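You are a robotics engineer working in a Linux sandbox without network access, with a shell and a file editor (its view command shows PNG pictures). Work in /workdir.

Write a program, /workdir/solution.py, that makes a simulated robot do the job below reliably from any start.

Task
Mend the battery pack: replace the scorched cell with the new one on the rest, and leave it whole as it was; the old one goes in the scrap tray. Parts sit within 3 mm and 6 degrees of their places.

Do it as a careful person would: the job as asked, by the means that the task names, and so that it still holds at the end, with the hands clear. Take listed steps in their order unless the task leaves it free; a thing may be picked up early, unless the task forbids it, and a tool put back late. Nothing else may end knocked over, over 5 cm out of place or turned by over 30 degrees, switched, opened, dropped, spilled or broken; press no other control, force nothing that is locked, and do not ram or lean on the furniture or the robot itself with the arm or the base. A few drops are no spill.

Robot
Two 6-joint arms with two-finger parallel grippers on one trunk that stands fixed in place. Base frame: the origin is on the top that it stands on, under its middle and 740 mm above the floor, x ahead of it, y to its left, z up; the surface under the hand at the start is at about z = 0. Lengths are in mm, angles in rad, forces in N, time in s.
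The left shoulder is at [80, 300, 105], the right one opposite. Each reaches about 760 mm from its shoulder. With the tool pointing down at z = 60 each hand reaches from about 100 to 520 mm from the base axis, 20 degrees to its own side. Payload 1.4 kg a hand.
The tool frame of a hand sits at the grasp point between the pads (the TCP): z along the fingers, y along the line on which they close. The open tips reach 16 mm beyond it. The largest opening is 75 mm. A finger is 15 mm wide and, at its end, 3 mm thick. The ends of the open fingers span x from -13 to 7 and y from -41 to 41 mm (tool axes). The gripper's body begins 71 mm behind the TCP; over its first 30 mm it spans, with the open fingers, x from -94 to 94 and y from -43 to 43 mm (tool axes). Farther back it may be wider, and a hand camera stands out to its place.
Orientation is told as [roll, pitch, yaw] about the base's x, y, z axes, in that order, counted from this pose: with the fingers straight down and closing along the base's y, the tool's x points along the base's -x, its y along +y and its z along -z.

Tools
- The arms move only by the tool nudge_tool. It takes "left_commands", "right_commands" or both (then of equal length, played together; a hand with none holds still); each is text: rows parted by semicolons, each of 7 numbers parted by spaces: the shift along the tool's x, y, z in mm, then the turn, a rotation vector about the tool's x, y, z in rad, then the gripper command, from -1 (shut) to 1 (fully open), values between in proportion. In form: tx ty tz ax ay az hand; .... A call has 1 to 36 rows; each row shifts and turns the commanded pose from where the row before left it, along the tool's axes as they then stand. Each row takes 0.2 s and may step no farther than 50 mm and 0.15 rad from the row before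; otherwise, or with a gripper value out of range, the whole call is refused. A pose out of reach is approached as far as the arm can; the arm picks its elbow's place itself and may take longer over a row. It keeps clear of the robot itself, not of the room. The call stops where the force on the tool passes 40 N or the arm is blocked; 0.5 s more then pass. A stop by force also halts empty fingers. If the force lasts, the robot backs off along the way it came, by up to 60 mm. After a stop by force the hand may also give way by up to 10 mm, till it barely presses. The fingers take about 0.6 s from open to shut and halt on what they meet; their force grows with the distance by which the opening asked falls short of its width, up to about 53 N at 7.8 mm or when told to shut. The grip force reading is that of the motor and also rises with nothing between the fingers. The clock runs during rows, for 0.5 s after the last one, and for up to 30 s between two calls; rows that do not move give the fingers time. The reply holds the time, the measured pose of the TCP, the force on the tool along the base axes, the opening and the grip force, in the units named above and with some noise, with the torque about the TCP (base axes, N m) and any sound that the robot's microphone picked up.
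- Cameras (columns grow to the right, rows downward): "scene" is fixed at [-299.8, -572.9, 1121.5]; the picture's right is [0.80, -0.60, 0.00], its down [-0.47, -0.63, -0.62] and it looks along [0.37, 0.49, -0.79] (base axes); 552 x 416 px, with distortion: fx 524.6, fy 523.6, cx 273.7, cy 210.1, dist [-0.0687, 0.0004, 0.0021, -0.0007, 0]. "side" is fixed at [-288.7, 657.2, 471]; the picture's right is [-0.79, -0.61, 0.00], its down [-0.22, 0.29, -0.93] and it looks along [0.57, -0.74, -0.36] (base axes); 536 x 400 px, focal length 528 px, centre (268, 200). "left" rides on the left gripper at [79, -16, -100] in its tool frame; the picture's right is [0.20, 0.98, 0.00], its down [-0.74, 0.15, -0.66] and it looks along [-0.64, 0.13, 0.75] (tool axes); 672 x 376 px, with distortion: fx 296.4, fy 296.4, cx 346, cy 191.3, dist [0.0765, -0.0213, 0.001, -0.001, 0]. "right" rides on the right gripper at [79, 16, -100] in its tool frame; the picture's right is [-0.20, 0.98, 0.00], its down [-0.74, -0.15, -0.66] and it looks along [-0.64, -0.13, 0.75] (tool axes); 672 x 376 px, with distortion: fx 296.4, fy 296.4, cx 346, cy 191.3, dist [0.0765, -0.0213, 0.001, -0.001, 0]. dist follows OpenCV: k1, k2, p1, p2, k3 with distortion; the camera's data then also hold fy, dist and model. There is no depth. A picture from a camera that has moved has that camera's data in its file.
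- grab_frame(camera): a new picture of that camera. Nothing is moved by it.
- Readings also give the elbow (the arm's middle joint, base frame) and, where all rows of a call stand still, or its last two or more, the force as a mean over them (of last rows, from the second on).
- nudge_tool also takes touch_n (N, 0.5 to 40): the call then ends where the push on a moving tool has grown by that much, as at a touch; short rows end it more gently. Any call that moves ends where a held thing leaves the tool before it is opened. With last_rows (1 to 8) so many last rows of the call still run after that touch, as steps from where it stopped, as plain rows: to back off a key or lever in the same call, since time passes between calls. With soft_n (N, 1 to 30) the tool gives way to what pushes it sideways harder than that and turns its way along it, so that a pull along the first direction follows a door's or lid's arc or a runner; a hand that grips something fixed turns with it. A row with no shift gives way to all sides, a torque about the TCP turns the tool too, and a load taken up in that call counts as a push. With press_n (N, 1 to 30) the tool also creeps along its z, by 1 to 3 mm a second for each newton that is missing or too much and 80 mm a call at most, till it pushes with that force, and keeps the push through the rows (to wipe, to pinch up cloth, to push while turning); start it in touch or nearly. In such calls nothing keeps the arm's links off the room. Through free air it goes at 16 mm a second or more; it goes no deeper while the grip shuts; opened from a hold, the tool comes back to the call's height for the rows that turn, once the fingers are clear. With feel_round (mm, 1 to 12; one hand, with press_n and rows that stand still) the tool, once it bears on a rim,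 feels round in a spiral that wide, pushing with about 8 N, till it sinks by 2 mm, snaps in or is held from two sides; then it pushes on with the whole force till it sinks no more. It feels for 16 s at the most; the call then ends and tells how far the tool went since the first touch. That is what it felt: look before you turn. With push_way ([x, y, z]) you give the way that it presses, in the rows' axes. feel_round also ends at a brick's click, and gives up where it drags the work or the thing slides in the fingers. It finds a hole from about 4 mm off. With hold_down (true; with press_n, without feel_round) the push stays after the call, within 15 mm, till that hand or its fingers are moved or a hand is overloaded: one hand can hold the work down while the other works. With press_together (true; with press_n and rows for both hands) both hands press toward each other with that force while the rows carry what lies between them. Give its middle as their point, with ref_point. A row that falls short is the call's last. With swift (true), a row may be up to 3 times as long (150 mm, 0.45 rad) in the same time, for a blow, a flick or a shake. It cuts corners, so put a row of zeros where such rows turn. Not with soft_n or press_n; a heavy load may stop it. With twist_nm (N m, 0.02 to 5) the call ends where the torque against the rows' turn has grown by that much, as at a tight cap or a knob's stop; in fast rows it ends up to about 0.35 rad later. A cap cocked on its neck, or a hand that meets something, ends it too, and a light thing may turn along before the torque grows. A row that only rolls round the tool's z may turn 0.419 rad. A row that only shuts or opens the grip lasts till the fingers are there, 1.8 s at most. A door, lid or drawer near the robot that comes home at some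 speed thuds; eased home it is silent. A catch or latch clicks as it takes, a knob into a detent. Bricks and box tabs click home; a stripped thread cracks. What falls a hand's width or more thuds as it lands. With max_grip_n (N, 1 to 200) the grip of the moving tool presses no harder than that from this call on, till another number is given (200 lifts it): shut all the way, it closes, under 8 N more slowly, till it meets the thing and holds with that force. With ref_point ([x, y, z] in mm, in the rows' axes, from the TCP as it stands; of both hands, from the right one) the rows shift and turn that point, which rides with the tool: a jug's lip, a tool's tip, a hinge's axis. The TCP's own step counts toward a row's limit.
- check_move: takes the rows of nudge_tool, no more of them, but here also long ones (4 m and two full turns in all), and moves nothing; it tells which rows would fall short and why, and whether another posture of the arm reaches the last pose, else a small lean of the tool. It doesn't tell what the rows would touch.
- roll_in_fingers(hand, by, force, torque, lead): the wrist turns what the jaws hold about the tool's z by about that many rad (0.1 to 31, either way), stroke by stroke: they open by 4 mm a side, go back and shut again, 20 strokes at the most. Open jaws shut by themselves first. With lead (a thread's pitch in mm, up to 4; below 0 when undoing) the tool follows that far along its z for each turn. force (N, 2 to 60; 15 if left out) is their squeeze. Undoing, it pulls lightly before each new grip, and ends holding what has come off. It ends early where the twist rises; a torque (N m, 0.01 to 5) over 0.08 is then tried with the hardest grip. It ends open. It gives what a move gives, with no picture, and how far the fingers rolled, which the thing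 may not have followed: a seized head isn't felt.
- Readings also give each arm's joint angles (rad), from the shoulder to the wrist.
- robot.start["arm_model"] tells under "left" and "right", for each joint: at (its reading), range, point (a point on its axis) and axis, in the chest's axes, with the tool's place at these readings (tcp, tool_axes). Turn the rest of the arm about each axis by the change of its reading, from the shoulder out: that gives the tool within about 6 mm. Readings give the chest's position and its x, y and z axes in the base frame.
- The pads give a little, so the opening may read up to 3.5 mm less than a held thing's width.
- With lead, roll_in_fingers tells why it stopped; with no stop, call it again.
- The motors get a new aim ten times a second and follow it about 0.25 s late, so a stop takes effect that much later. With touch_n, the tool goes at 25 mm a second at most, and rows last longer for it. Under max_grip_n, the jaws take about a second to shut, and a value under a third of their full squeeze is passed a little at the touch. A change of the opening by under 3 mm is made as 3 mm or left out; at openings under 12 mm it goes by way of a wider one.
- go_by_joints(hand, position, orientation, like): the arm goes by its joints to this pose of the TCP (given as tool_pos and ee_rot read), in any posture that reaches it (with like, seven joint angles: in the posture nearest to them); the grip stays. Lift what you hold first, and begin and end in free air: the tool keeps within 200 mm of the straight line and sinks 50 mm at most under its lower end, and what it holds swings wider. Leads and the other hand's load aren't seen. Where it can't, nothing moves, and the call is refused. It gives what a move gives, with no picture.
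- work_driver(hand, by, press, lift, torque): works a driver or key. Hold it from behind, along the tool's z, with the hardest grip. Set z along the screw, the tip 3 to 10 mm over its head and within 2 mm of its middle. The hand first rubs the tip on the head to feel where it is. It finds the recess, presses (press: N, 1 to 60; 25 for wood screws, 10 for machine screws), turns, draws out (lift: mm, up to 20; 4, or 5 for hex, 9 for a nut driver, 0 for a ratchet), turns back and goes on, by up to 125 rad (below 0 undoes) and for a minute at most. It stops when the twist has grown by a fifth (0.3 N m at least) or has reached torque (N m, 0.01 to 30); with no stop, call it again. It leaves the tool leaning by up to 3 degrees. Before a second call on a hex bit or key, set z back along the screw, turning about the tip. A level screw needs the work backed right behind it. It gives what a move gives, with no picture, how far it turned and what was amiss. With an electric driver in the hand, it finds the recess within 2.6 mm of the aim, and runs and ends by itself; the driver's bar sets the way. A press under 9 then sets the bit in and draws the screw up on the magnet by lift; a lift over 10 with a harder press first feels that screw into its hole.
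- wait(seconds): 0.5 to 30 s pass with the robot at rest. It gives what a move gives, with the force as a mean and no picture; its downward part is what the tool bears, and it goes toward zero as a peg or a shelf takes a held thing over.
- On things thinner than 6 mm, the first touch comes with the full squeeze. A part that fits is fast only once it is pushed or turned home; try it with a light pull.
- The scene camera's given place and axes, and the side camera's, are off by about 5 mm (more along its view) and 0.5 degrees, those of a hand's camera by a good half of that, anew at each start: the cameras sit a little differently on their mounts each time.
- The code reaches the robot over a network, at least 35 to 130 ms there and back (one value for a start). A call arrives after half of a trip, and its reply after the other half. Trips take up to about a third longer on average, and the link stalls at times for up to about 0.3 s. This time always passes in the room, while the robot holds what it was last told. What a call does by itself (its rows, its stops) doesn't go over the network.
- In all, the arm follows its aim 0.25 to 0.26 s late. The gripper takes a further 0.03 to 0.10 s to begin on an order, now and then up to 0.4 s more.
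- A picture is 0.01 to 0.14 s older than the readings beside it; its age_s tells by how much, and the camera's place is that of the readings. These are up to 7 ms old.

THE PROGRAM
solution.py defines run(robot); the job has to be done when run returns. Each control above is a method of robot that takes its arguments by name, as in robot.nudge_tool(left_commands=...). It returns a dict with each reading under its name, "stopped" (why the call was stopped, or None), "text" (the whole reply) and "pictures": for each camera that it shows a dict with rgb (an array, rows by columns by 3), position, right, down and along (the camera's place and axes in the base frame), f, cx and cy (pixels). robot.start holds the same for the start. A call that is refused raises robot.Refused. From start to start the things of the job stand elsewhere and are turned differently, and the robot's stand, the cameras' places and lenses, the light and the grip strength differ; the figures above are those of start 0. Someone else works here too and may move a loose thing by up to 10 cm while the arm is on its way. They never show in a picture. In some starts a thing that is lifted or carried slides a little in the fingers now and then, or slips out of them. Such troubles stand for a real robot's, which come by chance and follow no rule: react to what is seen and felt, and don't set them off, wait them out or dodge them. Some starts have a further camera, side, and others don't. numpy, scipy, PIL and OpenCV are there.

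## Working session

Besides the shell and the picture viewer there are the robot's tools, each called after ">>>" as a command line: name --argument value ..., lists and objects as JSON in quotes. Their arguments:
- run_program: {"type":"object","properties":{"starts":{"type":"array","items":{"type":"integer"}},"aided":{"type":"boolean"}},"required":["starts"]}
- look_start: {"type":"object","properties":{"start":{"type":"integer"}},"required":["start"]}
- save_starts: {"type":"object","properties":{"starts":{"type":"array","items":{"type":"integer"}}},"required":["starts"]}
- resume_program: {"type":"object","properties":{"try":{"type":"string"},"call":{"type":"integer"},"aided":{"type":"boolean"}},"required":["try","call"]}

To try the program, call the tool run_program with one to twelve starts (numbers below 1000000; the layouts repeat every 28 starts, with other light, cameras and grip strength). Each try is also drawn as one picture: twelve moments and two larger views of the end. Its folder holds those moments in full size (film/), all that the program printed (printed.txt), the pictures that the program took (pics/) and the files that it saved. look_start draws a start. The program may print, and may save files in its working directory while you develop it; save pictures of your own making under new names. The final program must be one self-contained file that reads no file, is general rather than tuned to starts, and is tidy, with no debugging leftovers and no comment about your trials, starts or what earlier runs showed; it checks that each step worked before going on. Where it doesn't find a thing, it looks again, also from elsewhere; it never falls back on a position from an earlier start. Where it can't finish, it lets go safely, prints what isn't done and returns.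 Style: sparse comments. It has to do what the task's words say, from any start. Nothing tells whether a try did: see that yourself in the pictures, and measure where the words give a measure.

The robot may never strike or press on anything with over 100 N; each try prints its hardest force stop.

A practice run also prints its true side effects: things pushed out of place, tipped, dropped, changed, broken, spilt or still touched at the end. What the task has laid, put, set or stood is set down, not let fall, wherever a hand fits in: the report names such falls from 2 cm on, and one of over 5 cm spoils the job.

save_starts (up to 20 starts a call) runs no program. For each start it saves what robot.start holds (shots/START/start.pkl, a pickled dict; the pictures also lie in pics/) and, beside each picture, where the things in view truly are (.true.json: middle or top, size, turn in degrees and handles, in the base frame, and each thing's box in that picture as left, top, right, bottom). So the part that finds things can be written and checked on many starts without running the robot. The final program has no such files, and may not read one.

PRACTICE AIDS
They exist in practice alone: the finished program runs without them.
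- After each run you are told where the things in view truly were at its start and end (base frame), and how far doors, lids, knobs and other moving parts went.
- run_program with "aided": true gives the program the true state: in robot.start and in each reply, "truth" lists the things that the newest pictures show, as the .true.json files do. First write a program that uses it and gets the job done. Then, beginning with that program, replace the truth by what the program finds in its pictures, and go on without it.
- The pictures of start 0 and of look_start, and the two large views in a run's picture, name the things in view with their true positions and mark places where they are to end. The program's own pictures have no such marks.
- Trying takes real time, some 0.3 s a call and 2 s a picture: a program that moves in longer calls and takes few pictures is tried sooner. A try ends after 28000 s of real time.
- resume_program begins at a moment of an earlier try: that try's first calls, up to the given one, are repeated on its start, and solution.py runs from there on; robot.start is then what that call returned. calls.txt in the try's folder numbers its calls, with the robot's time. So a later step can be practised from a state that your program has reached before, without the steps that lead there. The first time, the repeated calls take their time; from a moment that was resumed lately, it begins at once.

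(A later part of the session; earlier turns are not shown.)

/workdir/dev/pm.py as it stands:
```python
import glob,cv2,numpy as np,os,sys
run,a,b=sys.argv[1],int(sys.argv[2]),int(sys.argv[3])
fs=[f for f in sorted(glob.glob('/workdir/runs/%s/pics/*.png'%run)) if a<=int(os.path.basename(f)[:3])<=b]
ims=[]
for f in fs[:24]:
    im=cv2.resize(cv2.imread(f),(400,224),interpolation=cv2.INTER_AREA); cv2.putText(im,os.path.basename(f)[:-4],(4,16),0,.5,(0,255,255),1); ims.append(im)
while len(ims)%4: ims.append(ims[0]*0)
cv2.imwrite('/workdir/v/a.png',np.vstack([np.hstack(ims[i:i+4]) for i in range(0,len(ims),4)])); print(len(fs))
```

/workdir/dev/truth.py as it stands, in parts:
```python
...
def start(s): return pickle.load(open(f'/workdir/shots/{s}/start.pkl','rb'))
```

View /workdir/v/a.png

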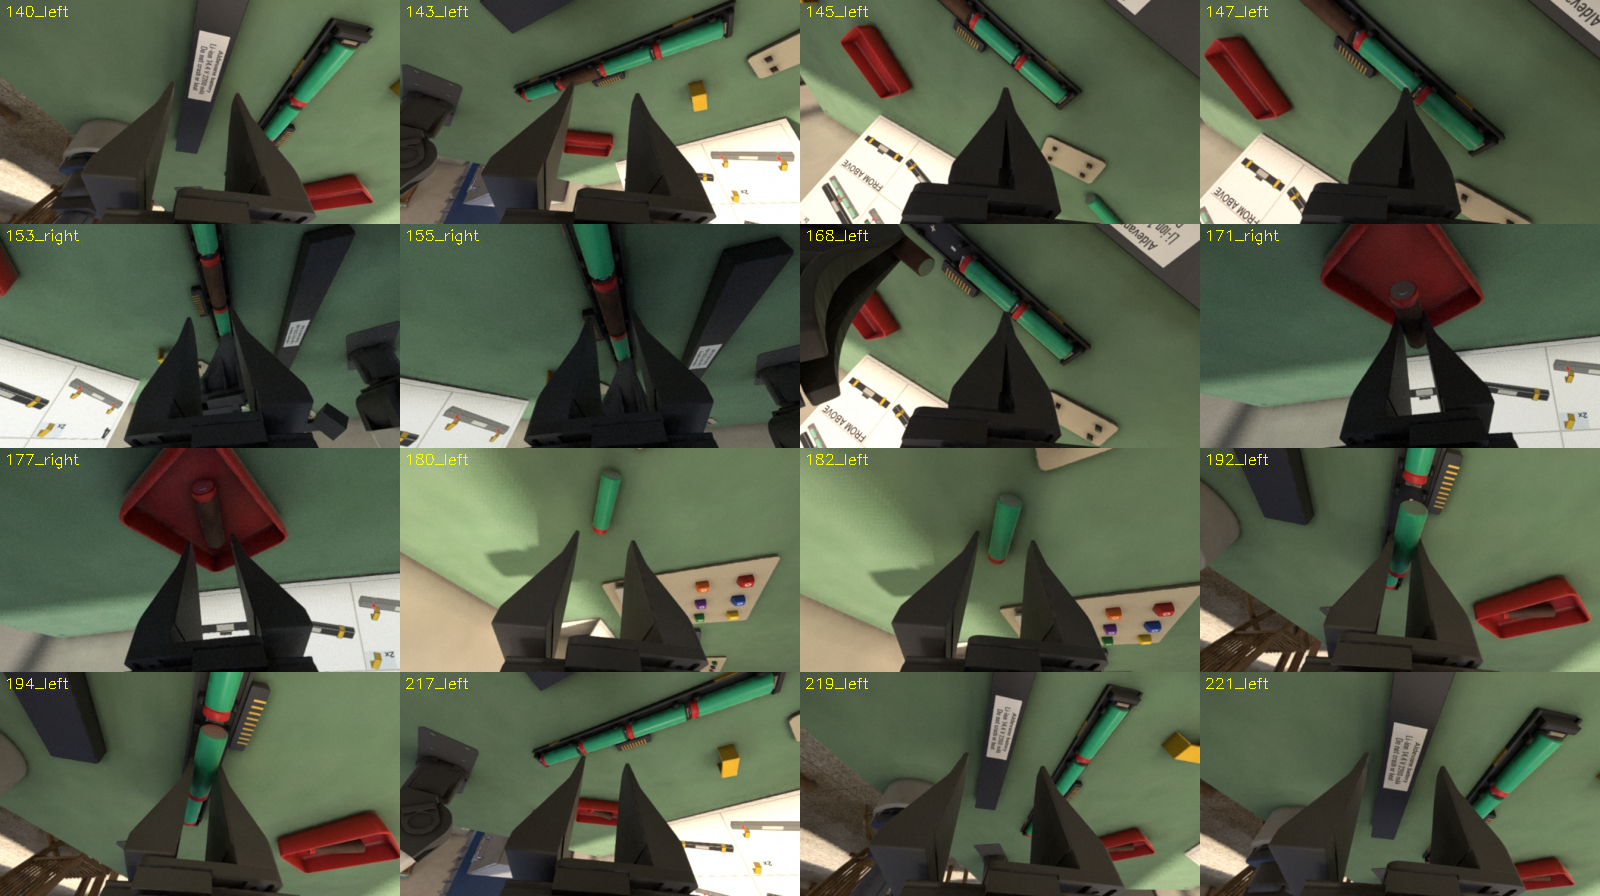

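>>> run_program --starts '[3012,3013,3014,3015,3016,3017,3018,3019,3020,3021,3022,3023]'

```text
start 3012: the program ran to its end; ended at 577 s after 289 calls; force stops 0; side effects: none; picture: runs/049_start3012/film.png
truly, at the start (base frame, mm): battery shell middle [430.0, -180.0, 8.0], turned -113.0 degrees; cell middle [296.0, -38.0, 9.0], turned 8.0 degrees; battery lid middle [424.0, -178.0, 15.0], turned -113.0 degrees; lid clip middle [466.0, -82.0, 15.0], turned -113.0 degrees; lid clip middle [383.0, -273.0, 15.0], turned -113.0 degrees; scrap tray top [211.0, -339.0, 4.0], turned 111.0 degrees; orange keycap middle [331.0, 322.0, 12.0], turned -90.0 degrees; thumb nut middle [390.0, 380.0, 12.0], turned 0.0 degrees; switch plate middle [450.0, 380.0, 16.0], turned -90.0 degrees; keycap board middle [365.0, 380.0, 7.0], turned -90.0 degrees; purple keycap middle [331.0, 380.0, 12.0], turned -90.0 degrees; red keycap middle [273.0, 322.0, 12.0], turned -90.0 degrees; blue keycap middle [273.0, 380.0, 12.0], turned -90.0 degrees; green keycap middle [331.0, 438.0, 12.0], turned -90.0 degrees; yellow keycap middle [273.0, 438.0, 12.0], turned -90.0 degrees; scrap tray middle [211.0, -339.0, 14.0], turned 111.0 degrees
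truly, at the end (base frame, mm): battery shell middle [430.0, -179.0, 8.0], turned -113.0 degrees; cell middle [410.0, -208.0, 12.0], turned -113.0 degrees; battery lid middle [424.0, -176.0, 15.0], turned -113.0 degrees; lid clip middle [465.0, -81.0, 15.0], turned -114.0 degrees; lid clip middle [383.0, -272.0, 15.0], turned -113.0 degrees; red keycap middle [273.0, 322.0, 12.0], turned -90.0 degrees; blue keycap middle [273.0, 380.0, 12.0], turned -90.0 degrees; orange keycap middle [331.0, 322.0, 12.0], turned -90.0 degrees; scrap tray middle [211.0, -339.0, 14.0], turned 111.0 degrees; purple keycap middle [331.0, 380.0, 12.0], turned -90.0 degrees
Could not put in the new cell this time: the new cell is not where it was.
The pack is mended.

start 3013: the program ran to its end; ended at 560 s after 286 calls; force stops 0; side effects: none; picture: runs/049_start3013/film.png
truly, at the start (base frame, mm): battery shell middle [282.0, -156.0, 8.0], turned -94.0 degrees; cell middle [305.0, 143.0, 9.0], turned -160.0 degrees; battery lid middle [276.0, -155.0, 15.0], turned -94.0 degrees; lid clip middle [283.0, -52.0, 15.0], turned -94.0 degrees; lid clip middle [268.0, -259.0, 15.0], turned -94.0 degrees; scrap tray top [286.0, -439.0, 4.0], turned -115.0 degrees; orange keycap middle [331.0, 322.0, 12.0], turned -90.0 degrees; thumb nut middle [390.0, 380.0, 12.0], turned 0.0 degrees; switch plate middle [450.0, 380.0, 16.0], turned -90.0 degrees; keycap board middle [365.0, 380.0, 7.0], turned -90.0 degrees; purple keycap middle [331.0, 380.0, 12.0], turned -90.0 degrees; red keycap middle [273.0, 322.0, 12.0], turned -90.0 degrees; leaflet middle [588.0, -308.0, 133.0], turned -104.0 degrees; blue keycap middle [273.0, 380.0, 12.0], turned -90.0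 degrees; green keycap middle [331.0, 438.0, 12.0], turned -90.0 degrees; scrap tray middle [286.0, -439.0, 14.0], turned -115.0 degrees
truly, at the end (base frame, mm): battery shell middle [279.0, -155.0, 8.0], turned -94.0 degrees; battery lid middle [273.0, -154.0, 15.0], turned -94.0 degrees; lid clip middle [280.0, -51.0, 15.0], turned -94.0 degrees; lid clip middle [266.0, -258.0, 15.0], turned -93.0 degrees; scorched cell middle [285.0, -440.0, 13.0], turned 66.0 degrees; scrap tray top [286.0, -439.0, 4.0], turned -115.0 degrees; red keycap middle [273.0, 322.0, 12.0], turned -90.0 degrees; blue keycap middle [273.0, 380.0, 12.0], turned -90.0 degrees; orange keycap middle [331.0, 322.0, 12.0], turned -90.0 degrees
The pack is mended.

start 3014: the program ran to its end; ended at 579 s after 311 calls; force stops 0; side effects: none; picture: runs/049_start3014/film.png
truly, at the start (base frame, mm): battery shell middle [332.0, -132.0, 8.0], turned -143.0 degrees; cell middle [426.0, 155.0, 9.0], turned -25.0 degrees; battery lid middle [328.0, -127.0, 15.0], turned -143.0 degrees; lid clip middle [411.0, -64.0, 15.0], turned -143.0 degrees; lid clip middle [245.0, -189.0, 15.0], turned -143.0 degrees; scrap tray top [353.0, -374.0, 4.0], turned 31.0 degrees; orange keycap middle [331.0, 322.0, 12.0], turned -90.0 degrees; thumb nut middle [390.0, 380.0, 12.0], turned 0.0 degrees; switch plate middle [450.0, 380.0, 16.0], turned -90.0 degrees; keycap board middle [365.0, 380.0, 7.0], turned -90.0 degrees; scrap tray middle [353.0, -374.0, 14.0], turned 31.0 degrees; purple keycap middle [331.0, 380.0, 12.0], turned -90.0 degrees; red keycap middle [273.0, 322.0, 12.0], turned -90.0 degrees; blue keycap middle [273.0, 380.0, 12.0], turned -90.0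 degrees; green keycap middle [331.0, 438.0, 12.0], turned -90.0 degrees; yellow keycap middle [273.0, 438.0, 12.0], turned -90.0 degrees
truly, at the end (base frame, mm): battery shell middle [331.0, -131.0, 8.0], turned -143.0 degrees; battery lid middle [327.0, -126.0, 15.0], turned -143.0 degrees; lid clip middle [410.0, -64.0, 15.0], turned -143.0 degrees; lid clip middle [244.0, -188.0, 15.0], turned -143.0 degrees; scorched cell middle [353.0, -374.0, 13.0], turned -120.0 degrees; scrap tray top [353.0, -374.0, 4.0], turned 31.0 degrees; red keycap middle [273.0, 322.0, 12.0], turned -90.0 degrees; blue keycap middle [273.0, 380.0, 12.0], turned -90.0 degrees; orange keycap middle [331.0, 322.0, 12.0], turned -90.0 degrees
Could not put in the new cell this time: the new cell is not where it was.
Could not put in the new cell this time: the new cell is not home.
The pack is mended.

start 3015: the program ran to its end; ended at 568 s after 282 calls; force stops 0; side effects: none; picture: runs/049_start3015/film.png
truly, at the start (base frame, mm): battery shell middle [307.0, 163.0, 8.0], turned -79.0 degrees; cell middle [358.0, 389.0, 9.0], turned 51.0 degrees; battery lid middle [300.0, 162.0, 15.0], turned -79.0 degrees; lid clip middle [282.0, 264.0, 15.0], turned -79.0 degrees; lid clip middle [319.0, 59.0, 15.0], turned -79.0 degrees; scrap tray top [172.0, 12.0, 4.0], turned -155.0 degrees; rest middle [516.0, 346.0, 7.0], turned -135.0 degrees; scrap tray middle [172.0, 12.0, 14.0], turned -155.0 degrees; leaflet middle [545.0, 10.0, 133.0], turned -134.0 degrees; orange keycap middle [674.0, 559.0, 12.0], turned -135.0 degrees; red keycap middle [633.0, 600.0, 12.0], turned -135.0 degrees
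truly, at the end (base frame, mm): battery shell middle [307.0, 163.0, 8.0], turned -80.0 degrees; cell middle [306.0, 128.0, 12.0], turned -80.0 degrees; battery lid middle [301.0, 161.0, 15.0], turned -80.0 degrees; lid clip middle [282.0, 264.0, 15.0], turned -80.0 degrees; lid clip middle [319.0, 59.0, 15.0], turned -79.0 degrees; scorched cell middle [174.0, 15.0, 13.0], turned -94.0 degrees; scrap tray top [172.0, 12.0, 4.0], turned -155.0 degrees
The pack is mended.

start 3016: the program ran to its end; ended at 978 s after 522 calls; force stops 0; side effects: none; picture: runs/049_start3016/film.png
truly, at the start (base frame, mm): battery shell middle [482.0, 85.0, 8.0], turned -91.0 degrees; cell middle [253.0, 189.0, 12.0], turned 0.0 degrees; battery lid middle [475.0, 85.0, 15.0], turned -91.0 degrees; lid clip middle [478.0, 189.0, 15.0], turned -91.0 degrees; lid clip middle [473.0, -19.0, 15.0], turned -91.0 degrees; scrap tray top [236.0, -136.0, 4.0], turned -137.0 degrees; orange keycap middle [331.0, 422.0, 12.0], turned -90.0 degrees; red keycap middle [273.0, 422.0, 12.0], turned -90.0 degrees; rest middle [290.0, 152.0, 7.0], turned -109.0 degrees; thumb nut middle [390.0, 480.0, 12.0], turned 0.0 degrees; switch plate middle [450.0, 480.0, 16.0], turned -90.0 degrees; keycap board middle [365.0, 480.0, 7.0], turned -90.0 degrees; purple keycap middle [331.0, 480.0, 12.0], turned -90.0 degrees; blue keycap middle [273.0, 480.0, 12.0], turned -90.0 degrees; scrap tray middle [236.0, -136.0, 14.0], turned -137.0 degrees; green keycap middle [331.0, 538.0, 12.0], turned -90.0 degrees
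truly, at the end (base frame, mm): battery shell middle [480.0, 86.0, 8.0], turned -92.0 degrees; cell middle [472.0, 52.0, 12.0], turned -92.0 degrees; battery lid middle [474.0, 86.0, 15.0], turned -92.0 degrees; lid clip middle [477.0, 190.0, 15.0], turned -92.0 degrees; lid clip middle [471.0, -18.0, 15.0], turned -91.0 degrees; scorched cell middle [234.0, -136.0, 13.0], turned -47.0 degrees; scrap tray top [236.0, -136.0, 4.0], turned -137.0 degrees; red keycap middle [273.0, 422.0, 12.0], turned -90.0 degrees; orange keycap middle [331.0, 422.0, 12.0], turned -90.0 degrees; rest middle [290.0, 152.0, 7.0], turned -109.0 degrees
Could not take off a clip this time: the left arm came too near the rest of the robot.
Could not take off a clip this time: the left arm came too near the rest of the robot.
Could not put on a clip this time: a clip did not snap home.
Could not put on a clip this time: a clip did not snap home.
The pack is mended.

start 3017: the program ran to its end; ended at 749 s after 416 calls; force stops 1, the hardest at 68 N; side effects: none; picture: runs/049_start3017/film.png
truly, at the start (base frame, mm): battery shell middle [376.0, 57.0, 8.0], turned 174.0 degrees; cell middle [653.0, -138.0, 9.0], turned -141.0 degrees; battery lid middle [377.0, 64.0, 15.0], turned 174.0 degrees; lid clip middle [480.0, 52.0, 15.0], turned 174.0 degrees; lid clip middle [274.0, 75.0, 15.0], turned 174.0 degrees; scrap tray top [350.0, -98.0, 4.0], turned 155.0 degrees; leaflet middle [558.0, -295.0, 133.0], turned 179.0 degrees; scrap tray middle [350.0, -98.0, 14.0], turned 155.0 degrees
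truly, at the end (base frame, mm): battery shell middle [375.0, 57.0, 8.0], turned 174.0 degrees; cell middle [342.0, 67.0, 12.0], turned 174.0 degrees; battery lid middle [376.0, 64.0, 15.0], turned 174.0 degrees; lid clip middle [479.0, 52.0, 15.0], turned 174.0 degrees; lid clip middle [272.0, 75.0, 15.0], turned 172.0 degrees; scorched cell middle [351.0, -98.0, 13.0], turned 94.0 degrees; scrap tray top [350.0, -98.0, 4.0], turned 155.0 degrees
Could not put in the new cell this time: the new cell is not where it was.
Could not put in the new cell this time: the new cell is not home.
Could not press the new cell home this time: the new cell is not home.
Could not put on a clip this time: a clip did not snap home.
The pack is mended.

start 3018: the program ran to its end; ended at 550 s after 275 calls; force stops 0; side effects: none; picture: runs/049_start3018/film.png
truly, at the start (base frame, mm): battery shell middle [240.0, -314.0, 8.0], turned -111.0 degrees; cell middle [436.0, -311.0, 9.0], turned -63.0 degrees; battery lid middle [234.0, -312.0, 15.0], turned -111.0 degrees; lid clip middle [271.0, -215.0, 15.0], turned -111.0 degrees; lid clip middle [197.0, -409.0, 15.0], turned -111.0 degrees; scrap tray top [405.0, -453.0, 4.0], turned -178.0 degrees; thumb nut middle [390.0, 280.0, 12.0], turned 0.0 degrees; switch plate middle [450.0, 280.0, 16.0], turned -90.0 degrees; keycap board middle [365.0, 280.0, 7.0], turned -90.0 degrees; purple keycap middle [331.0, 280.0, 12.0], turned -90.0 degrees; green keycap middle [331.0, 338.0, 12.0], turned -90.0 degrees; orange keycap middle [331.0, 222.0, 12.0], turned -90.0 degrees; blue keycap middle [273.0, 280.0, 12.0], turned -90.0 degrees; yellow keycap middle [273.0, 338.0, 12.0], turned -90.0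 degrees; red keycap middle [273.0, 222.0, 12.0], turned -90.0 degrees; scrap tray middle [405.0, -453.0, 14.0], turned -178.0 degrees
truly, at the end (base frame, mm): battery shell middle [237.0, -314.0, 8.0], turned -110.0 degrees; cell middle [219.0, -343.0, 12.0], turned -110.0 degrees; battery lid middle [231.0, -311.0, 15.0], turned -110.0 degrees; lid clip middle [267.0, -214.0, 15.0], turned -111.0 degrees; lid clip middle [195.0, -409.0, 15.0], turned -110.0 degrees; scorched cell middle [409.0, -457.0, 13.0], turned 152.0 degrees; scrap tray top [405.0, -453.0, 4.0], turned -178.0 degrees; blue keycap middle [273.0, 280.0, 12.0], turned -90.0 degrees; yellow keycap middle [273.0, 338.0, 12.0], turned -90.0 degrees; red keycap middle [273.0, 222.0, 12.0], turned -90.0 degrees; purple keycap middle [331.0, 280.0, 12.0], turned -90.0 degrees
The pack is mended.

start 3019: the program ran to its end; ended at 641 s after 324 calls; force stops 0; side effects: none; picture: runs/049_start3019/film.png
truly, at the start (base frame, mm): battery shell middle [301.0, -60.0, 8.0], turned -157.0 degrees; cell middle [409.0, 142.0, 15.0], turned 110.0 degrees; battery lid middle [298.0, -54.0, 15.0], turned -157.0 degrees; lid clip middle [394.0, -14.0, 15.0], turned -157.0 degrees; lid clip middle [202.0, -94.0, 15.0], turned -157.0 degrees; scrap tray top [250.0, -239.0, 4.0], turned 1.0 degrees; switch plate middle [400.0, 430.0, 16.0], turned -90.0 degrees; orange keycap middle [281.0, 372.0, 12.0], turned -90.0 degrees; thumb nut middle [340.0, 430.0, 12.0], turned 0.0 degrees; keycap board middle [315.0, 430.0, 7.0], turned -90.0 degrees; scrap tray middle [250.0, -239.0, 14.0], turned 1.0 degrees; purple keycap middle [281.0, 430.0, 12.0], turned -90.0 degrees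; rest middle [397.0, 107.0, 7.0], turned -69.0 degrees; leaflet middle [592.0, -186.0, 133.0], turned -91.0 degrees; red keycap middle [223.0, 372.0, 12.0], turned -90.0 degrees; blue keycap middle [223.0, 430.0, 12.0], turned -90.0 degrees
truly, at the end (base frame, mm): battery shell middle [302.0, -61.0, 8.0], turned -158.0 degrees; cell middle [268.0, -68.0, 12.0], turned -158.0 degrees; battery lid middle [299.0, -56.0, 15.0], turned -158.0 degrees; lid clip middle [395.0, -16.0, 15.0], turned -157.0 degrees; lid clip middle [203.0, -95.0, 15.0], turned -157.0 degrees; scorched cell middle [247.0, -238.0, 13.0], turned -89.0 degrees; scrap tray top [250.0, -239.0, 4.0], turned 1.0 degrees; red keycap middle [223.0, 372.0, 12.0], turned -90.0 degrees; orange keycap middle [281.0, 372.0, 12.0], turned -90.0 degrees; blue keycap middle [223.0, 430.0, 12.0], turned -90.0 degrees; purple keycap middle [281.0, 430.0, 12.0], turned -90.0 degrees; thumb nut middle [340.0, 430.0, 12.0], turned 0.0 degrees; keycap board middle [315.0, 430.0, 7.0], turned -90.0 degrees; scrap tray middle [250.0, -239.0, 14.0], turned 1.0 degrees
Could not put in the new cell this time: the fingers missed the new cell.
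The pack is mended.

start 3020: the program ran to its end; ended at 592 s after 294 calls; force stops 0; side effects: none; picture: runs/049_start3020/film.png
truly, at the start (base frame, mm): battery shell middle [168.0, -78.0, 8.0], turned -80.0 degrees; cell middle [360.0, -63.0, 9.0], turned 176.0 degrees; battery lid middle [162.0, -79.0, 15.0], turned -80.0 degrees; lid clip middle [145.0, 24.0, 15.0], turned -80.0 degrees; lid clip middle [179.0, -182.0, 15.0], turned -80.0 degrees; scrap tray top [306.0, -298.0, 4.0], turned 95.0 degrees; leaflet middle [525.0, -211.0, 133.0], turned -86.0 degrees; scrap tray middle [306.0, -298.0, 14.0], turned 95.0 degrees; switch plate middle [400.0, 430.0, 16.0], turned -90.0 degrees; orange keycap middle [281.0, 372.0, 12.0], turned -90.0 degrees; thumb nut middle [340.0, 430.0, 12.0], turned 0.0 degrees; keycap board middle [315.0, 430.0, 7.0], turned -90.0 degrees; purple keycap middle [281.0, 430.0, 12.0], turned -90.0 degrees; red keycap middle [223.0, 372.0, 12.0], turned -90.0 degrees; rest middle [320.0, 110.0, 7.0], turned -90.0 degrees; blue keycap middle [223.0, 430.0, 12.0], turned -90.0 degrees
truly, at the end (base frame, mm): battery shell middle [167.0, -77.0, 8.0], turned -80.0 degrees; cell middle [166.0, -113.0, 12.0], turned -80.0 degrees; battery lid middle [160.0, -78.0, 15.0], turned -80.0 degrees; lid clip middle [143.0, 24.0, 15.0], turned -81.0 degrees; lid clip middle [178.0, -181.0, 15.0], turned -80.0 degrees; scorched cell middle [303.0, -298.0, 13.0], turned -114.0 degrees; scrap tray top [306.0, -298.0, 4.0], turned 95.0 degrees; red keycap middle [223.0, 372.0, 12.0], turned -90.0 degrees; orange keycap middle [281.0, 372.0, 12.0], turned -90.0 degrees; scrap tray middle [306.0, -298.0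, 14.0], turned 95.0 degrees
The pack is mended.

start 3021: the program ran to its end; ended at 715 s after 363 calls; force stops 0; side effects: none; picture: runs/049_start3021/film.png
truly, at the start (base frame, mm): battery shell middle [199.0, -76.0, 8.0], turned -52.0 degrees; cell middle [288.0, 212.0, 9.0], turned 111.0 degrees; battery lid middle [194.0, -80.0, 15.0], turned -52.0 degrees; lid clip middle [130.0, 2.0, 15.0], turned -52.0 degrees; lid clip middle [259.0, -161.0, 15.0], turned -52.0 degrees; scrap tray top [397.0, -297.0, 4.0], turned -80.0 degrees; scrap tray middle [397.0, -297.0, 14.0], turned -80.0 degrees; rest middle [370.0, 160.0, 7.0], turned -90.0 degrees; orange keycap middle [331.0, 422.0, 12.0], turned -90.0 degrees; red keycap middle [273.0, 422.0, 12.0], turned -90.0 degrees; thumb nut middle [390.0, 480.0, 12.0], turned 0.0 degrees; switch plate middle [450.0, 480.0, 16.0], turned -90.0 degrees; keycap board middle [365.0, 480.0, 7.0], turned -90.0 degrees; purple keycap middle [331.0, 480.0, 12.0], turned -90.0 degrees; blue keycap middle [273.0, 480.0, 12.0], turned -90.0 degrees; green keycap middle [331.0, 538.0, 12.0], turned -90.0 degrees
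truly, at the end (base frame, mm): battery shell middle [197.0, -76.0, 8.0], turned -51.0 degrees; cell middle [213.0, -107.0, 12.0], turned -51.0 degrees; battery lid middle [192.0, -80.0, 15.0], turned -51.0 degrees; lid clip middle [127.0, 1.0, 15.0], turned -52.0 degrees; lid clip middle [257.0, -161.0, 15.0], turned 128.0 degrees; scorched cell middle [396.0, -299.0, 13.0], turned 131.0 degrees; scrap tray top [397.0, -297.0, 4.0], turned -80.0 degrees; red keycap middle [273.0, 422.0, 12.0], turned -90.0 degrees; orange keycap middle [331.0, 422.0, 12.0], turned -90.0 degrees
Could not put on a clip this time: the clip is not where it was.
Could not put on a clip this time: the clip has to be reached another way.
Could not put the pack back this time: the right hand lost its load.
Could not put the pack back this time: the left hand lost its load.
The pack is mended.

start 3022: the program ran to its end; ended at 574 s after 280 calls; force stops 0; side effects: none; picture: runs/049_start3022/film.png
truly, at the start (base frame, mm): battery shell middle [188.0, -30.0, 8.0], turned -60.0 degrees; cell middle [508.0, 320.0, 9.0], turned -29.0 degrees; battery lid middle [183.0, -33.0, 15.0], turned -60.0 degrees; lid clip middle [131.0, 57.0, 15.0], turned -60.0 degrees; lid clip middle [235.0, -123.0, 15.0], turned -60.0 degrees; scrap tray top [369.0, -202.0, 4.0], turned 103.0 degrees; rest middle [370.0, 260.0, 7.0], turned -90.0 degrees; scrap tray middle [369.0, -202.0, 14.0], turned 103.0 degrees; orange keycap middle [331.0, 522.0, 12.0], turned -90.0 degrees; red keycap middle [273.0, 522.0, 12.0], turned -90.0 degrees; switch plate middle [450.0, 580.0, 16.0], turned -90.0 degrees; keycap board middle [365.0, 580.0, 7.0], turned -90.0 degrees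; leaflet middle [585.0, -40.0, 133.0], turned -103.0 degrees
truly, at the end (base frame, mm): battery shell middle [186.0, -29.0, 8.0], turned -60.0 degrees; cell middle [197.0, -62.0, 12.0], turned -60.0 degrees; battery lid middle [180.0, -33.0, 15.0], turned -60.0 degrees; lid clip middle [128.0, 58.0, 15.0], turned -60.0 degrees; lid clip middle [232.0, -122.0, 15.0], turned -60.0 degrees; scorched cell middle [373.0, -199.0, 13.0], turned -167.0 degrees; scrap tray top [369.0, -202.0, 4.0], turned 103.0 degrees
The pack is mended.

start 3023: the program ran to its end; ended at 553 s after 287 calls; force stops 0; side effects: none; picture: runs/049_start3023/film.png
truly, at the start (base frame, mm): battery shell middle [425.0, -124.0, 8.0], turned -93.0 degrees; cell middle [366.0, 144.0, 9.0], turned -49.0 degrees; battery lid middle [419.0, -124.0, 15.0], turned -93.0 degrees; lid clip middle [425.0, -20.0, 15.0], turned -93.0 degrees; lid clip middle [413.0, -227.0, 15.0], turned -93.0 degrees; scrap tray top [239.0, -152.0, 4.0], turned -121.0 degrees; rest middle [370.0, 260.0, 7.0], turned -90.0 degrees; scrap tray middle [239.0, -152.0, 14.0], turned -121.0 degrees; leaflet middle [610.0, -89.0, 133.0], turned -95.0 degrees; switch plate middle [450.0, 580.0, 16.0], turned -90.0 degrees; keycap board middle [365.0, 580.0, 7.0], turned -90.0 degrees
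truly, at the end (base frame, mm): battery shell middle [423.0, -122.0, 8.0], turned -93.0 degrees; cell middle [415.0, -156.0, 12.0], turned -93.0 degrees; battery lid middle [417.0, -122.0, 15.0], turned -93.0 degrees; lid clip middle [422.0, -18.0, 15.0], turned -93.0 degrees; lid clip middle [412.0, -226.0, 15.0], turned -92.0 degrees
The pack is mended.
```

```bash
cd /workdir; grep -v "nudge_tool$\|grab_frame$" runs/049_start3017/calls.txt | head -20; ls runs/049_start3017/pics | grep png | tr '\n' ' '; python3 dev/pm.py 049_start3017 235 460
```

```text
1 1.9 s go_by_joints
3 6.3 s go_by_joints
253 504.4 s go_by_joints
254 505.2 s go_by_joints
000_left.png 000_right.png 000_scene.png 000_side.png 008_left.png 010_left.png 013_left.png 015_left.png 020_right.png 022_right.png 025_right.png 027_right.png 031_right.png 035_left.png 038_left.png 048_left.png 054_left.png 058_right.png 060_right.png 067_left.png 069_left.png 084_right.png 087_left.png 093_left.png 096_left.png 098_left.png 105_right.png 107_right.png 120_left.png 124_right.png 129_right.png 133_left.png 135_left.png 142_left.png 150_left.png 154_right.png 156_right.png 158_right.png 165_left.png 167_left.png 182_right.png 185_left.png 194_left.png 197_right.png 199_right.png 212_right.png 219_right.png 222_left.png 224_left.png 226_left.png 228_left.png 231_left.png 233_left.png 243_left.png 245_left.png 264_right.png 266_right.png 268_right.png 275_right.png 278_right.png 280_right.png 290_right.png 295_left.png 297_left.png 309_left.png 324_left.png 329_left.png 331_left.png 338_left.png 340_left.png 346_left.png 354_left.png 361_left.png 371_left.png 373_left.png 382_left.png 388_left.png 399_right.png 401_right.png 411_right.png 414_right.png 422_right.png 436_left.png 439_left.png 445_left.png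 453_left.png 456_right.png 34
```

View /workdir/v/a.png

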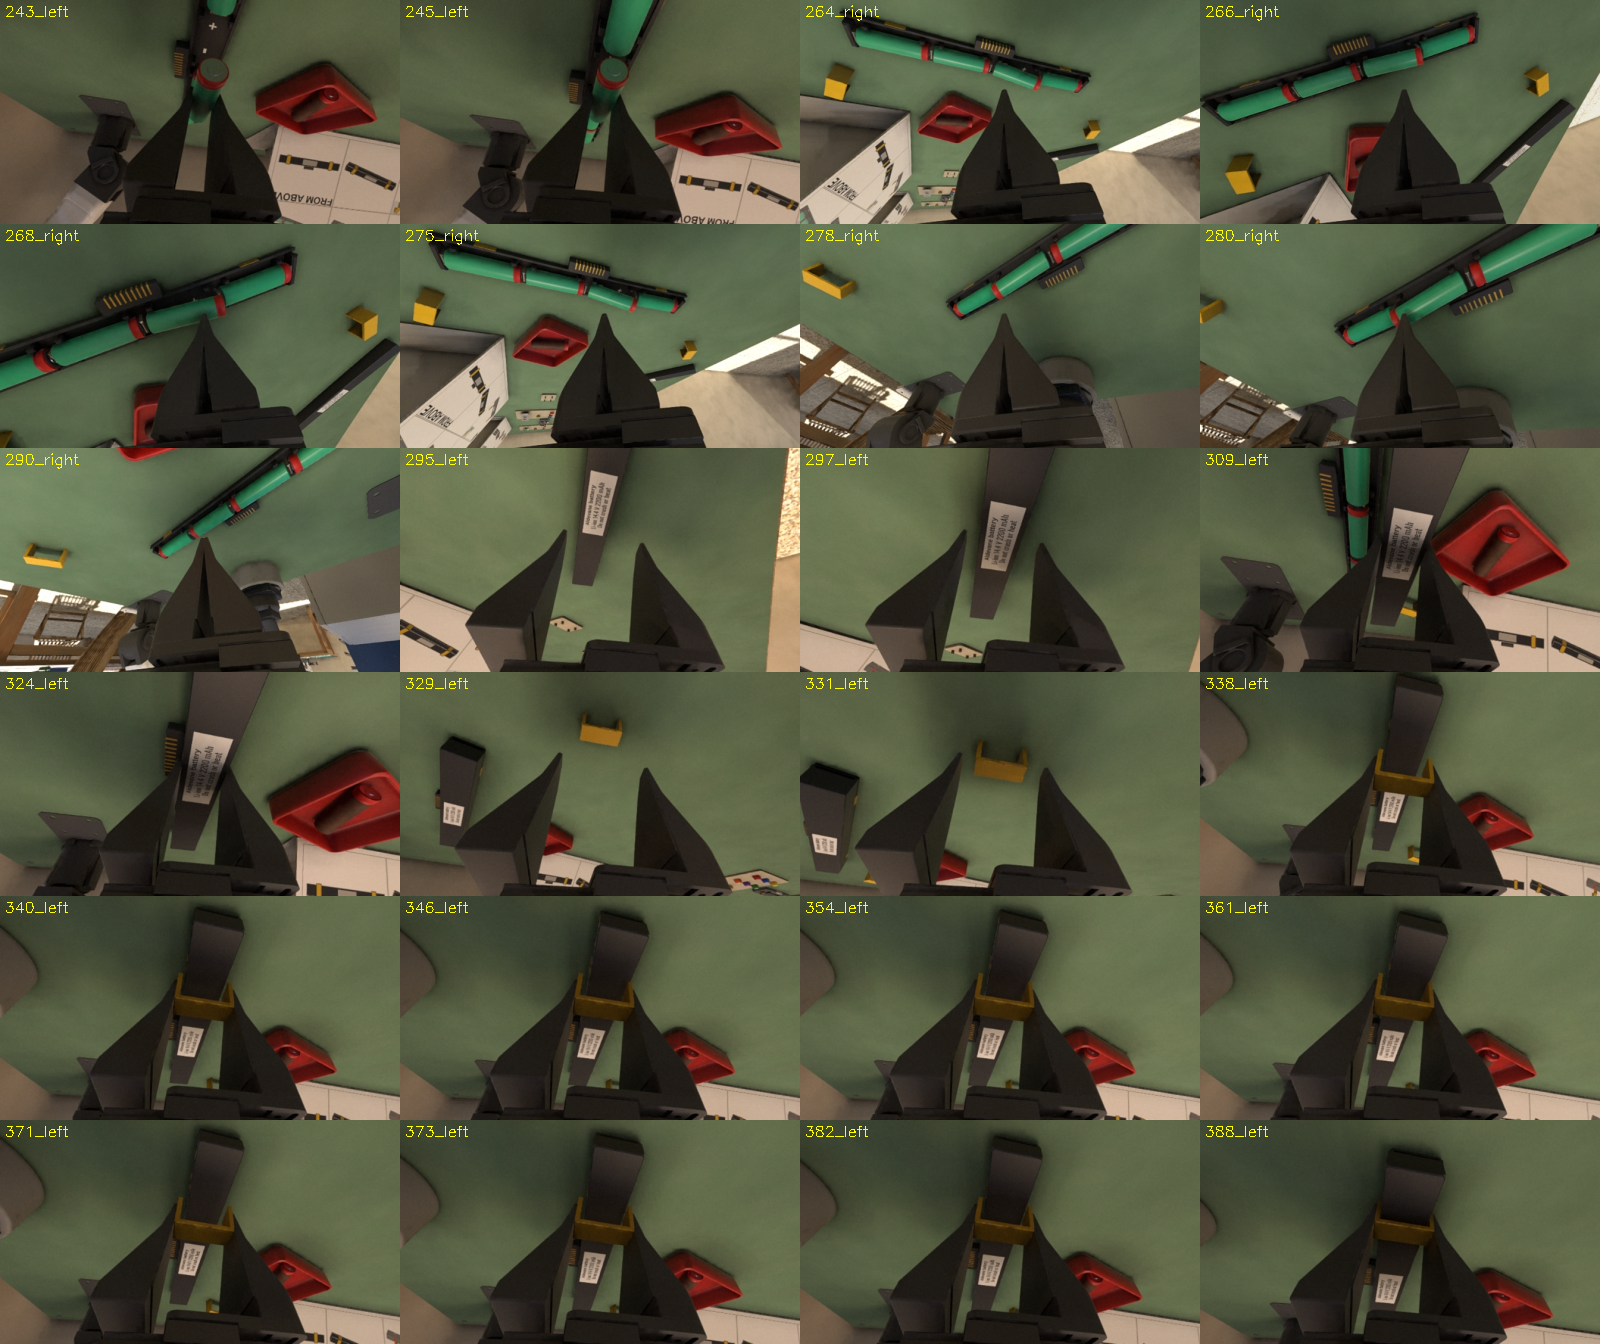

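```bash
cd /workdir && sed -n 225,258p runs/049_start3017/calls.txt; head -3 runs/049_start3017/calls.txt; cat dev/tail.py | head -120
```

```text
225 452.7 s nudge_tool
226 454.1 s nudge_tool
227 455.7 s nudge_tool
228 457.7 s nudge_tool
229 462.0 s nudge_tool
230 465.7 s nudge_tool
231 465.8 s grab_frame
232 469.4 s nudge_tool
233 469.4 s grab_frame
234 472.1 s nudge_tool
235 472.1 s grab_frame
236 473.4 s nudge_tool
237 475.2 s nudge_tool
238 477.0 s nudge_tool
239 479.0 s nudge_tool
240 480.9 s nudge_tool
241 483.5 s nudge_tool
242 483.6 s grab_frame
243 492.1 s nudge_tool
244 492.2 s grab_frame
245 494.7 s nudge_tool
246 494.8 s grab_frame
247 496.1 s nudge_tool
248 497.1 s nudge_tool
249 498.9 s nudge_tool
250 500.7 s nudge_tool
251 501.8 s nudge_tool
252 503.6 s nudge_tool
253 504.4 s go_by_joints
254 505.2 s go_by_joints
255 507.1 s nudge_tool
256 507.1 s grab_frame
257 515.3 s nudge_tool
258 516.7 s nudge_tool
1 1.9 s go_by_joints
2 5.5 s nudge_tool
3 6.3 s go_by_joints


# ======== debug tail
import gzip, pickle, time, copy, glob, traceback, io
RESUME = None
SLIPS = False
class Spy:
    def __init__(s, robot): s.r = robot; s.start = robot.start; s.Refused = robot.Refused; s.n = 0; s.t = 0; s.log = []; s.truth = None
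    def __getattr__(s, k):
        if k.startswith('__') or k == 'r': raise AttributeError(k)
        def call(**kw):
            s.n += 1; out = getattr(s.r, k)(**kw); s.t = out.get('t', s.t)
            if out.get('truth'): s.truth = out['truth']
            if out.get('stopped') or out.get('heard') or 'out of reach' in out['text']: note('  !', k, out.get('stopped'), out.get('heard'), 'REACH' * ('out of reach' in out['text']))
            s.log.append((s.n, k, kw, {a: b for a, b in out.items() if a not in ('pictures',)}))
            if k == 'grab_frame': s.pic = out['pictures'][kw['camera']]
            return out
        return call
NOTES = []
def note(*a): NOTES.append('%3d %5.1f ' % (SPY.n, SPY.t) + ' '.join(str(x) for x in a))
def freeze(job):
    class P(pickle.Pickler):
        def persistent_id(s, o): return 'robot' if isinstance(o, Spy) else ('view' if isinstance(o, View) else None)
        def reducer_override(s, o):
            return (str, ('CLASS' + o.__name__,)) if False else NotImplemented
    def plain(o, memo):
        if id(o) in memo: return ('ref', memo[id(o)])
        if isinstance(o, (Spy, View)): return ('x', type(o).__name__)
        if isinstance(o, (Job, Scene, Arm, Part)):
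            memo[id(o)] = k = len(memo); return ('obj', k, type(o).__name__, {a: plain(b, memo) for a, b in vars(o).items() if a not in ('solids', 'hull', 'rests', 'marks', 'play', 'blur', 'depth', 'handle')})
        if isinstance(o, (list, set, tuple)): return (type(o).__name__, [plain(x, memo) for x in o])
        if isinstance(o, dict): return ('dict', [(plain(a, memo), plain(b, memo)) for a, b in o.items()])
        return ('v', copy.deepcopy(o))
    return plain(job, {})
def thaw(data, job, robot):
    objs = {}; arms = iter(job.arms); sc = job.scene
    def which(name, d):
        if name == 'Job': return job
        if name == 'Scene': return sc
        if name == 'Arm': return job.arms[d['name'][1] == 'right']
        return next(p for p in sc.parts if p.slot == d['slot'][1])
    def un(t):
        if t[0] == 'ref': return objs[t[1]]
        if t[0] == 'x': return robot if t[1] == 'Spy' else 'view'
        if t[0] == 'obj':
            objs[t[1]] = o = which(t[2], t[3])
            for a, b in t[3].items(): setattr(o, a, un(b))
            return o
        if t[0] in ('list', 'set', 'tuple'): return {'list': list, 'set': set, 'tuple': tuple}[t[0]](un(x) for x in t[1])
        if t[0] == 'dict': return {un(a): un(b) for a, b in t[1]}
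        return t[1]
    return un(data)
def overlay(S, v, sc=1.3):
    im = cv2.resize((255 * np.clip(v.rgb / 255., 0, 1) ** 0.7).astype(np.uint8), None, fx=sc, fy=sc, interpolation=cv2.INTER_CUBIC)
    o, p, n, sd = S.edges(v, S.known(), S.zero)
    if len(o):
        pl, s = v.crossings(project(p), n, sd, 4); ok = ((abs(pl) < 1.3) & (s > .2)).any(1)
        for u, k in zip(project(p), ok): cv2.circle(im, tuple(np.round(((u + .5) * sc - .5) * 8).astype(int)), 7, (0, 0, 255) if k else (255, 0, 255), -1, cv2.LINE_AA, 3)
    return im
def vs_truth(S, truth=None, only=None):
    out = []; truth = [t for t in truth or SPY.truth or [] if 'centre' in t]
    for p, name in [(S.lid, 'battery lid'), (S.clips[0], 'lid clip'), (S.clips[1], 'lid clip'), (S.old, 'scorched cell'), (S.new, 'cell'), (S.cells[0], 'cell')]:
        ts = [t for t in truth if t['name'] == name]
        if p in S.known() and ts and (only is None or p in only):
            T = S.pose(p); t = min(ts, key=lambda t: norm(T[:3, 3] - t['centre']))
            out.append('%s(%.0f,%.0f,%.0f|%.0f)' % (p.name[:3], *(T[:3, 3] - t['centre']), (np.degrees(heading(T)) - t['yaw'] + 90) % 180 - 90))
    return ' '.join(out)
def brief(x):
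    if isinstance(x, (Part, Arm)): return x.name
    if isinstance(x, np.ndarray) and x.shape == (4, 4): return 'T(%.0f,%.0f,%.0f|%.0f,t%.0f)' % (*x[:3, 3], np.degrees(heading(x)), min(np.degrees(tilt(x)), 180 - np.degrees(tilt(x))))
    if isinstance(x, (int, float)): return '%.4g' % x
    return '.'
def traced(cls, name, after=None):
    f = getattr(cls, name)
    def g(s, *a, **k):
        if not after: note(name, *map(brief, a))
        out = f(s, *a, **k)
        if after: after(s, out, *a)
        return out
    setattr(cls, name, g)
def instrument():
    for n in 'survey find inspect hover descend close_on release pick hold_down pull_out lay_down park lower press_in recover withdraw check_new_cell retrieve stand_up check_tray'.split():
        if hasattr(Job, n): traced(Job, n)
    traced(Job, 'misfit', lambda s, out, *a: note('  misfit', out.ravel().round(1)))
    traced(Arm, 'settle', lambda s, out, goal, *a: note('  settle', out, (s.pose() - goal)[:3, 3].round(1), np.degrees(offset(goal, s.pose())[3:]).round(1)))
    traced(Arm, 'push', lambda s, out, f, *a: note('  push', s.name[0], round(f), s.pose()[:3, 3].round(1), 'F', np.round(SPY.log[-1][3][s.name + '_force']), 'other z %.1f' % s.other.pose()[2, 3], np.round(SPY.log[-1][3][s.other.name + '_force'])))
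    traced(Arm, 'grip', lambda s, out, o: note('  grip', s.name[0], round(o), s.width))
    look, step, accept = Job.look, Job.next_step, Scene.accept
    Q = []
    def acc(s, view, fitted, P):
        if not any(isinstance(k, Arm) for k in fitted[2]): Q.append('%s %.2f' % ('+'.join(k.name[:4] for k in s.parts if k in fitted[2]), fitted[2].get(None, 0)))
        return accept(s, view, fitted, P)
    def look2(s, arm, wanted=(), pictures=None):
        n = SPY.n + (pictures is None)
        pictures = pictures or s.robot.grab_frame(camera=arm.name)['pictures']
        pickle.dump((freeze(s), arm.name, pictures[arm.name], SPY.truth), gzip.open('look_%03d.pkl' % n, 'wb', 1))
        S = s.scene; Q.clear(); root = S.root(wanted[0]) if wanted else S.shell; rel = lambda: inverse(arm.pose()) @ S.pose(root) if root.local is not None else np.eye(4)
        before = rel(); t = time.process_time(); v = look(s, arm, wanted, pictures); d = offset(before, rel())
        note('  look', arm.name[0], root.name, 'OK' if root.seen is v else 'MISS', d[:3].round(1), np.degrees(d[3:]).round(1), '; '.join(Q), '%.1fs' % (time.process_time() - t), vs_truth(S, None, [S.load(arm), root] + [S.lid if S.lid.parent is S.shell else S.cells[0]] * (root is S.shell)))
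        if S.known():
            im = overlay(S, v); cv2.putText(im, '%d %s %s' % (n, root.name, 'OK' if root.seen is v else 'MISS'), (8, 22), 0, .7, (255, 255, 0), 2); cv2.imwrite('ov_%03d.jpg' % n, im[..., ::-1])
        return v
    def step2(s):
        out = step(s); note('STEP', out and out[0]); pickle.dump(freeze(s), gzip.open('step_%03d.pkl' % SPY.n, 'wb', 1)); return out
    Job.look, Job.next_step, Scene.accept = look2, step2, acc
    init = Setback.__init__
    Setback.__init__ = lambda s, *a: (note('SETBACK', *a), init(s, *a))[1]
def work(self):
    setbacks = 0
    while (step := self.next_step()) and self.misses < 10 and setbacks < 40:
        self.attempt(*step); setbacks += self.misses > 0
    self.finish(); print('Not done: %s' % step[0] if step else 'The pack is mended.')
Job.work = work
def slip_hook():
    take, seen = Job.take, set()
    def take2(s, arm, part, local):
        take(s, arm, part, local); key = (id(part), s.scene.new in s.done)
        if key not in seen and part is not s.scene.shell:
            seen.add(key); note('LET FALL', part.name)
            if s.scene.pose(part)[2, 3] < 30: arm.line(raised(arm.pose(), 25), 12, free=False)
```

```bash
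cd /workdir && cat > solution.py <<'E'
def run(robot):
    print(robot.start['text'][:900])
    r = robot.grab_frame(camera='right')
E
```

```text
(no output)
```

>>> resume_program --try "049_start3017" --call 251

```text
start 3017: the program ran to its end; ended at 502 s after 1 calls; force stops 1, the hardest at 68 N; side effects: pack cell2 is still touched; picture: runs/050_start3017/film.png
truly, at the start (base frame, mm): battery shell middle [376.0, 57.0, 8.0], turned 174.0 degrees; cell middle [653.0, -138.0, 9.0], turned -141.0 degrees; battery lid middle [377.0, 64.0, 15.0], turned 174.0 degrees; lid clip middle [480.0, 52.0, 15.0], turned 174.0 degrees; lid clip middle [274.0, 75.0, 15.0], turned 174.0 degrees; scrap tray top [350.0, -98.0, 4.0], turned 155.0 degrees; leaflet middle [558.0, -295.0, 133.0], turned 179.0 degrees; scrap tray middle [350.0, -98.0, 14.0], turned 155.0 degrees
truly, at the end (base frame, mm): battery shell middle [196.0, -70.0, 8.0], turned 91.0 degrees; cell middle [203.0, -173.0, 12.0], turned 91.0 degrees; cell middle [203.0, -104.0, 12.0], turned 91.0 degrees; cell middle [202.0, -36.0, 12.0], turned 91.0 degrees; cell middle [201.0, 34.0, 12.0], turned 91.0 degrees; battery lid middle [514.0, 195.0, 9.0], turned 136.0 degrees; lid clip middle [286.0, -247.0, 13.0], turned 68.0 degrees; lid clip middle [315.0, 191.0, 13.0], turned 113.0 degrees; scorched cell middle [351.0, -98.0, 13.0], turned 94.0 degrees; scrap tray top [350.0, -98.0, 4.0], turned 155.0 degrees; scrap tray middle [350.0, -98.0, 14.0], turned 155.0 degrees; leaflet middle [558.0, -284.0, 133.0], turned 177.0 degrees
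t: 501.8
left_tool_pos: [239.1, 286.6, 442.2]
left_ee_rot: [0.005, -1.152, -0.085]
left_force: [-0.2, 0.4, 0.1]
left_wrist_torque: [0.01, 0.02, -0.01]
left_gripper_width: 0.0
left_grasp_force: 41.9
left_joint angles: [0.065, -0.475, 0.0, 1.03, 1.433, 1.557, -0.009]
left_elbow: [-39.9, 306.0, 340.0]
right_tool_pos: [191.7, -6.1, 45.5]
right_ee_rot: [-0.196, 0.023, 2.805]
right_force: [0.1, -1.4, 1.4]
right_wrist_torque: [0.05, -0.09, 0.01]
right_gripper_width: 0.0
right_grasp_force: 0.0
right_joint angles: [1.304, 0.072, 0.0, 2.098, 0.78, 1.606, -1.506]
right_elbow: [69.9, -263.2, 368.2]
right joints allow a turn about the tool's z of: [3.84, -0.524]
chest position: [0.3, 0.0, 105.1]
chest axes: [[1.0, 0.0, 0.0], [0.0, 1.0, 0.0], [0.0, 0.0, 1.0]]
stops so far: 1, the hardest at 68 N
stopped in row 3 (right hand): the force on the tool passed its limit at 68 N (the readings are from after
```

>>> resume_program --try "049_start3017" --call 250

```text
start 3017: the program ran to its end; ended at 501 s after 1 calls; force stops 0; side effects: pack cell2 is still touched; picture: runs/051_start3017/film.png
truly, at the start (base frame, mm): battery shell middle [376.0, 57.0, 8.0], turned 174.0 degrees; cell middle [653.0, -138.0, 9.0], turned -141.0 degrees; battery lid middle [377.0, 64.0, 15.0], turned 174.0 degrees; lid clip middle [480.0, 52.0, 15.0], turned 174.0 degrees; lid clip middle [274.0, 75.0, 15.0], turned 174.0 degrees; scrap tray top [350.0, -98.0, 4.0], turned 155.0 degrees; leaflet middle [558.0, -295.0, 133.0], turned 179.0 degrees; scrap tray middle [350.0, -98.0, 14.0], turned 155.0 degrees
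truly, at the end (base frame, mm): battery shell middle [196.0, -69.0, 8.0], turned 91.0 degrees; cell middle [203.0, -173.0, 12.0], turned 91.0 degrees; cell middle [203.0, -104.0, 12.0], turned 91.0 degrees; cell middle [203.0, -33.0, 18.0], turned 88.0 degrees; cell middle [201.0, 34.0, 12.0], turned 91.0 degrees; battery lid middle [514.0, 195.0, 9.0], turned 136.0 degrees; lid clip middle [286.0, -247.0, 13.0], turned 68.0 degrees; lid clip middle [315.0, 191.0, 13.0], turned 113.0 degrees; scorched cell middle [351.0, -98.0, 13.0], turned 94.0 degrees; scrap tray top [350.0, -98.0, 4.0], turned 155.0 degrees; scrap tray middle [350.0, -98.0, 14.0], turned 155.0 degrees; leaflet middle [558.0, -284.0, 133.0], turned 177.0 degrees
t: 500.7
left_tool_pos: [239.1, 286.9, 442.3]
left_ee_rot: [0.005, -1.153, -0.084]
left_force: [-0.2, 0.8, 1.5]
left_wrist_torque: [0.02, 0.01, -0.05]
left_gripper_width: 0.0
left_grasp_force: 41.9
left_joint angles: [0.065, -0.475, 0.0, 1.03, 1.433, 1.559, -0.009]
left_elbow: [-39.9, 306.0, 340.0]
right_tool_pos: [189.6, -4.8, 46.1]
right_ee_rot: [-0.196, 0.016, 2.808]
right_force: [1.2, 0.5, 31.6]
right_wrist_torque: [0.14, -0.01, 0.03]
right_gripper_width: 0.0
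right_grasp_force: 42.5
right_joint angles: [1.307, 0.072, 0.0, 2.094, 0.782, 1.6, -1.504]
right_elbow: [69.9, -263.2, 368.2]
right joints allow a turn about the tool's z of: [3.84, -0.524]
chest position: [0.3, 0.0, 105.1]
chest axes: [[1.0, 0.0, 0.0002], [0.0, 1.0, 0.0], [-0.0002, 0.0, 1.0]]
```

>>> resume_program --try "049_start3017" --call 249

```text
start 3017: the program ran to its end; ended at 499 s after 1 calls; force stops 0; side effects: pack cell2 is still touched; picture: runs/052_start3017/film.png
truly, at the start (base frame, mm): battery shell middle [376.0, 57.0, 8.0], turned 174.0 degrees; cell middle [653.0, -138.0, 9.0], turned -141.0 degrees; battery lid middle [377.0, 64.0, 15.0], turned 174.0 degrees; lid clip middle [480.0, 52.0, 15.0], turned 174.0 degrees; lid clip middle [274.0, 75.0, 15.0], turned 174.0 degrees; scrap tray top [350.0, -98.0, 4.0], turned 155.0 degrees; leaflet middle [558.0, -295.0, 133.0], turned 179.0 degrees; scrap tray middle [350.0, -98.0, 14.0], turned 155.0 degrees
truly, at the end (base frame, mm): battery shell middle [196.0, -70.0, 8.0], turned 91.0 degrees; cell middle [203.0, -173.0, 12.0], turned 91.0 degrees; cell middle [203.0, -104.0, 12.0], turned 91.0 degrees; cell middle [203.0, -33.0, 18.0], turned 89.0 degrees; cell middle [201.0, 34.0, 12.0], turned 91.0 degrees; battery lid middle [514.0, 195.0, 9.0], turned 136.0 degrees; lid clip middle [286.0, -247.0, 13.0], turned 68.0 degrees; lid clip middle [315.0, 191.0, 13.0], turned 113.0 degrees; scorched cell middle [351.0, -98.0, 13.0], turned 94.0 degrees; scrap tray top [350.0, -98.0, 4.0], turned 155.0 degrees; scrap tray middle [350.0, -98.0, 14.0], turned 155.0 degrees; leaflet middle [558.0, -284.0, 133.0], turned 177.0 degrees
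t: 498.9
left_tool_pos: [239.1, 286.9, 442.3]
left_ee_rot: [0.005, -1.153, -0.084]
left_force: [-0.2, 0.8, 1.6]
left_wrist_torque: [0.02, 0.01, -0.05]
left_gripper_width: 0.0
left_grasp_force: 41.9
left_joint angles: [0.065, -0.475, 0.0, 1.03, 1.433, 1.559, -0.009]
left_elbow: [-39.9, 306.0, 340.0]
right_tool_pos: [195.3, -1.0, 55.1]
right_ee_rot: [-0.224, 0.03, 2.801]
right_force: [-0.7, -1.3, 12.6]
right_wrist_torque: [-0.12, 0.12, 0.04]
right_gripper_width: 0.0
right_grasp_force: 42.5
right_joint angles: [1.302, 0.059, 0.0, 2.077, 0.785, 1.614, -1.508]
right_elbow: [68.9, -266.2, 369.2]
right joints allow a turn about the tool's z of: [3.84, -0.524]
chest position: [0.3, 0.0, 105.1]
chest axes: [[1.0, 0.0, 0.0001], [0.0, 1.0, 0.0], [-0.0001, 0.0, 1.0]]
```

```bash
cd /workdir && cp dev/solution_final4.py solution.py
```

```text
(no output)
```

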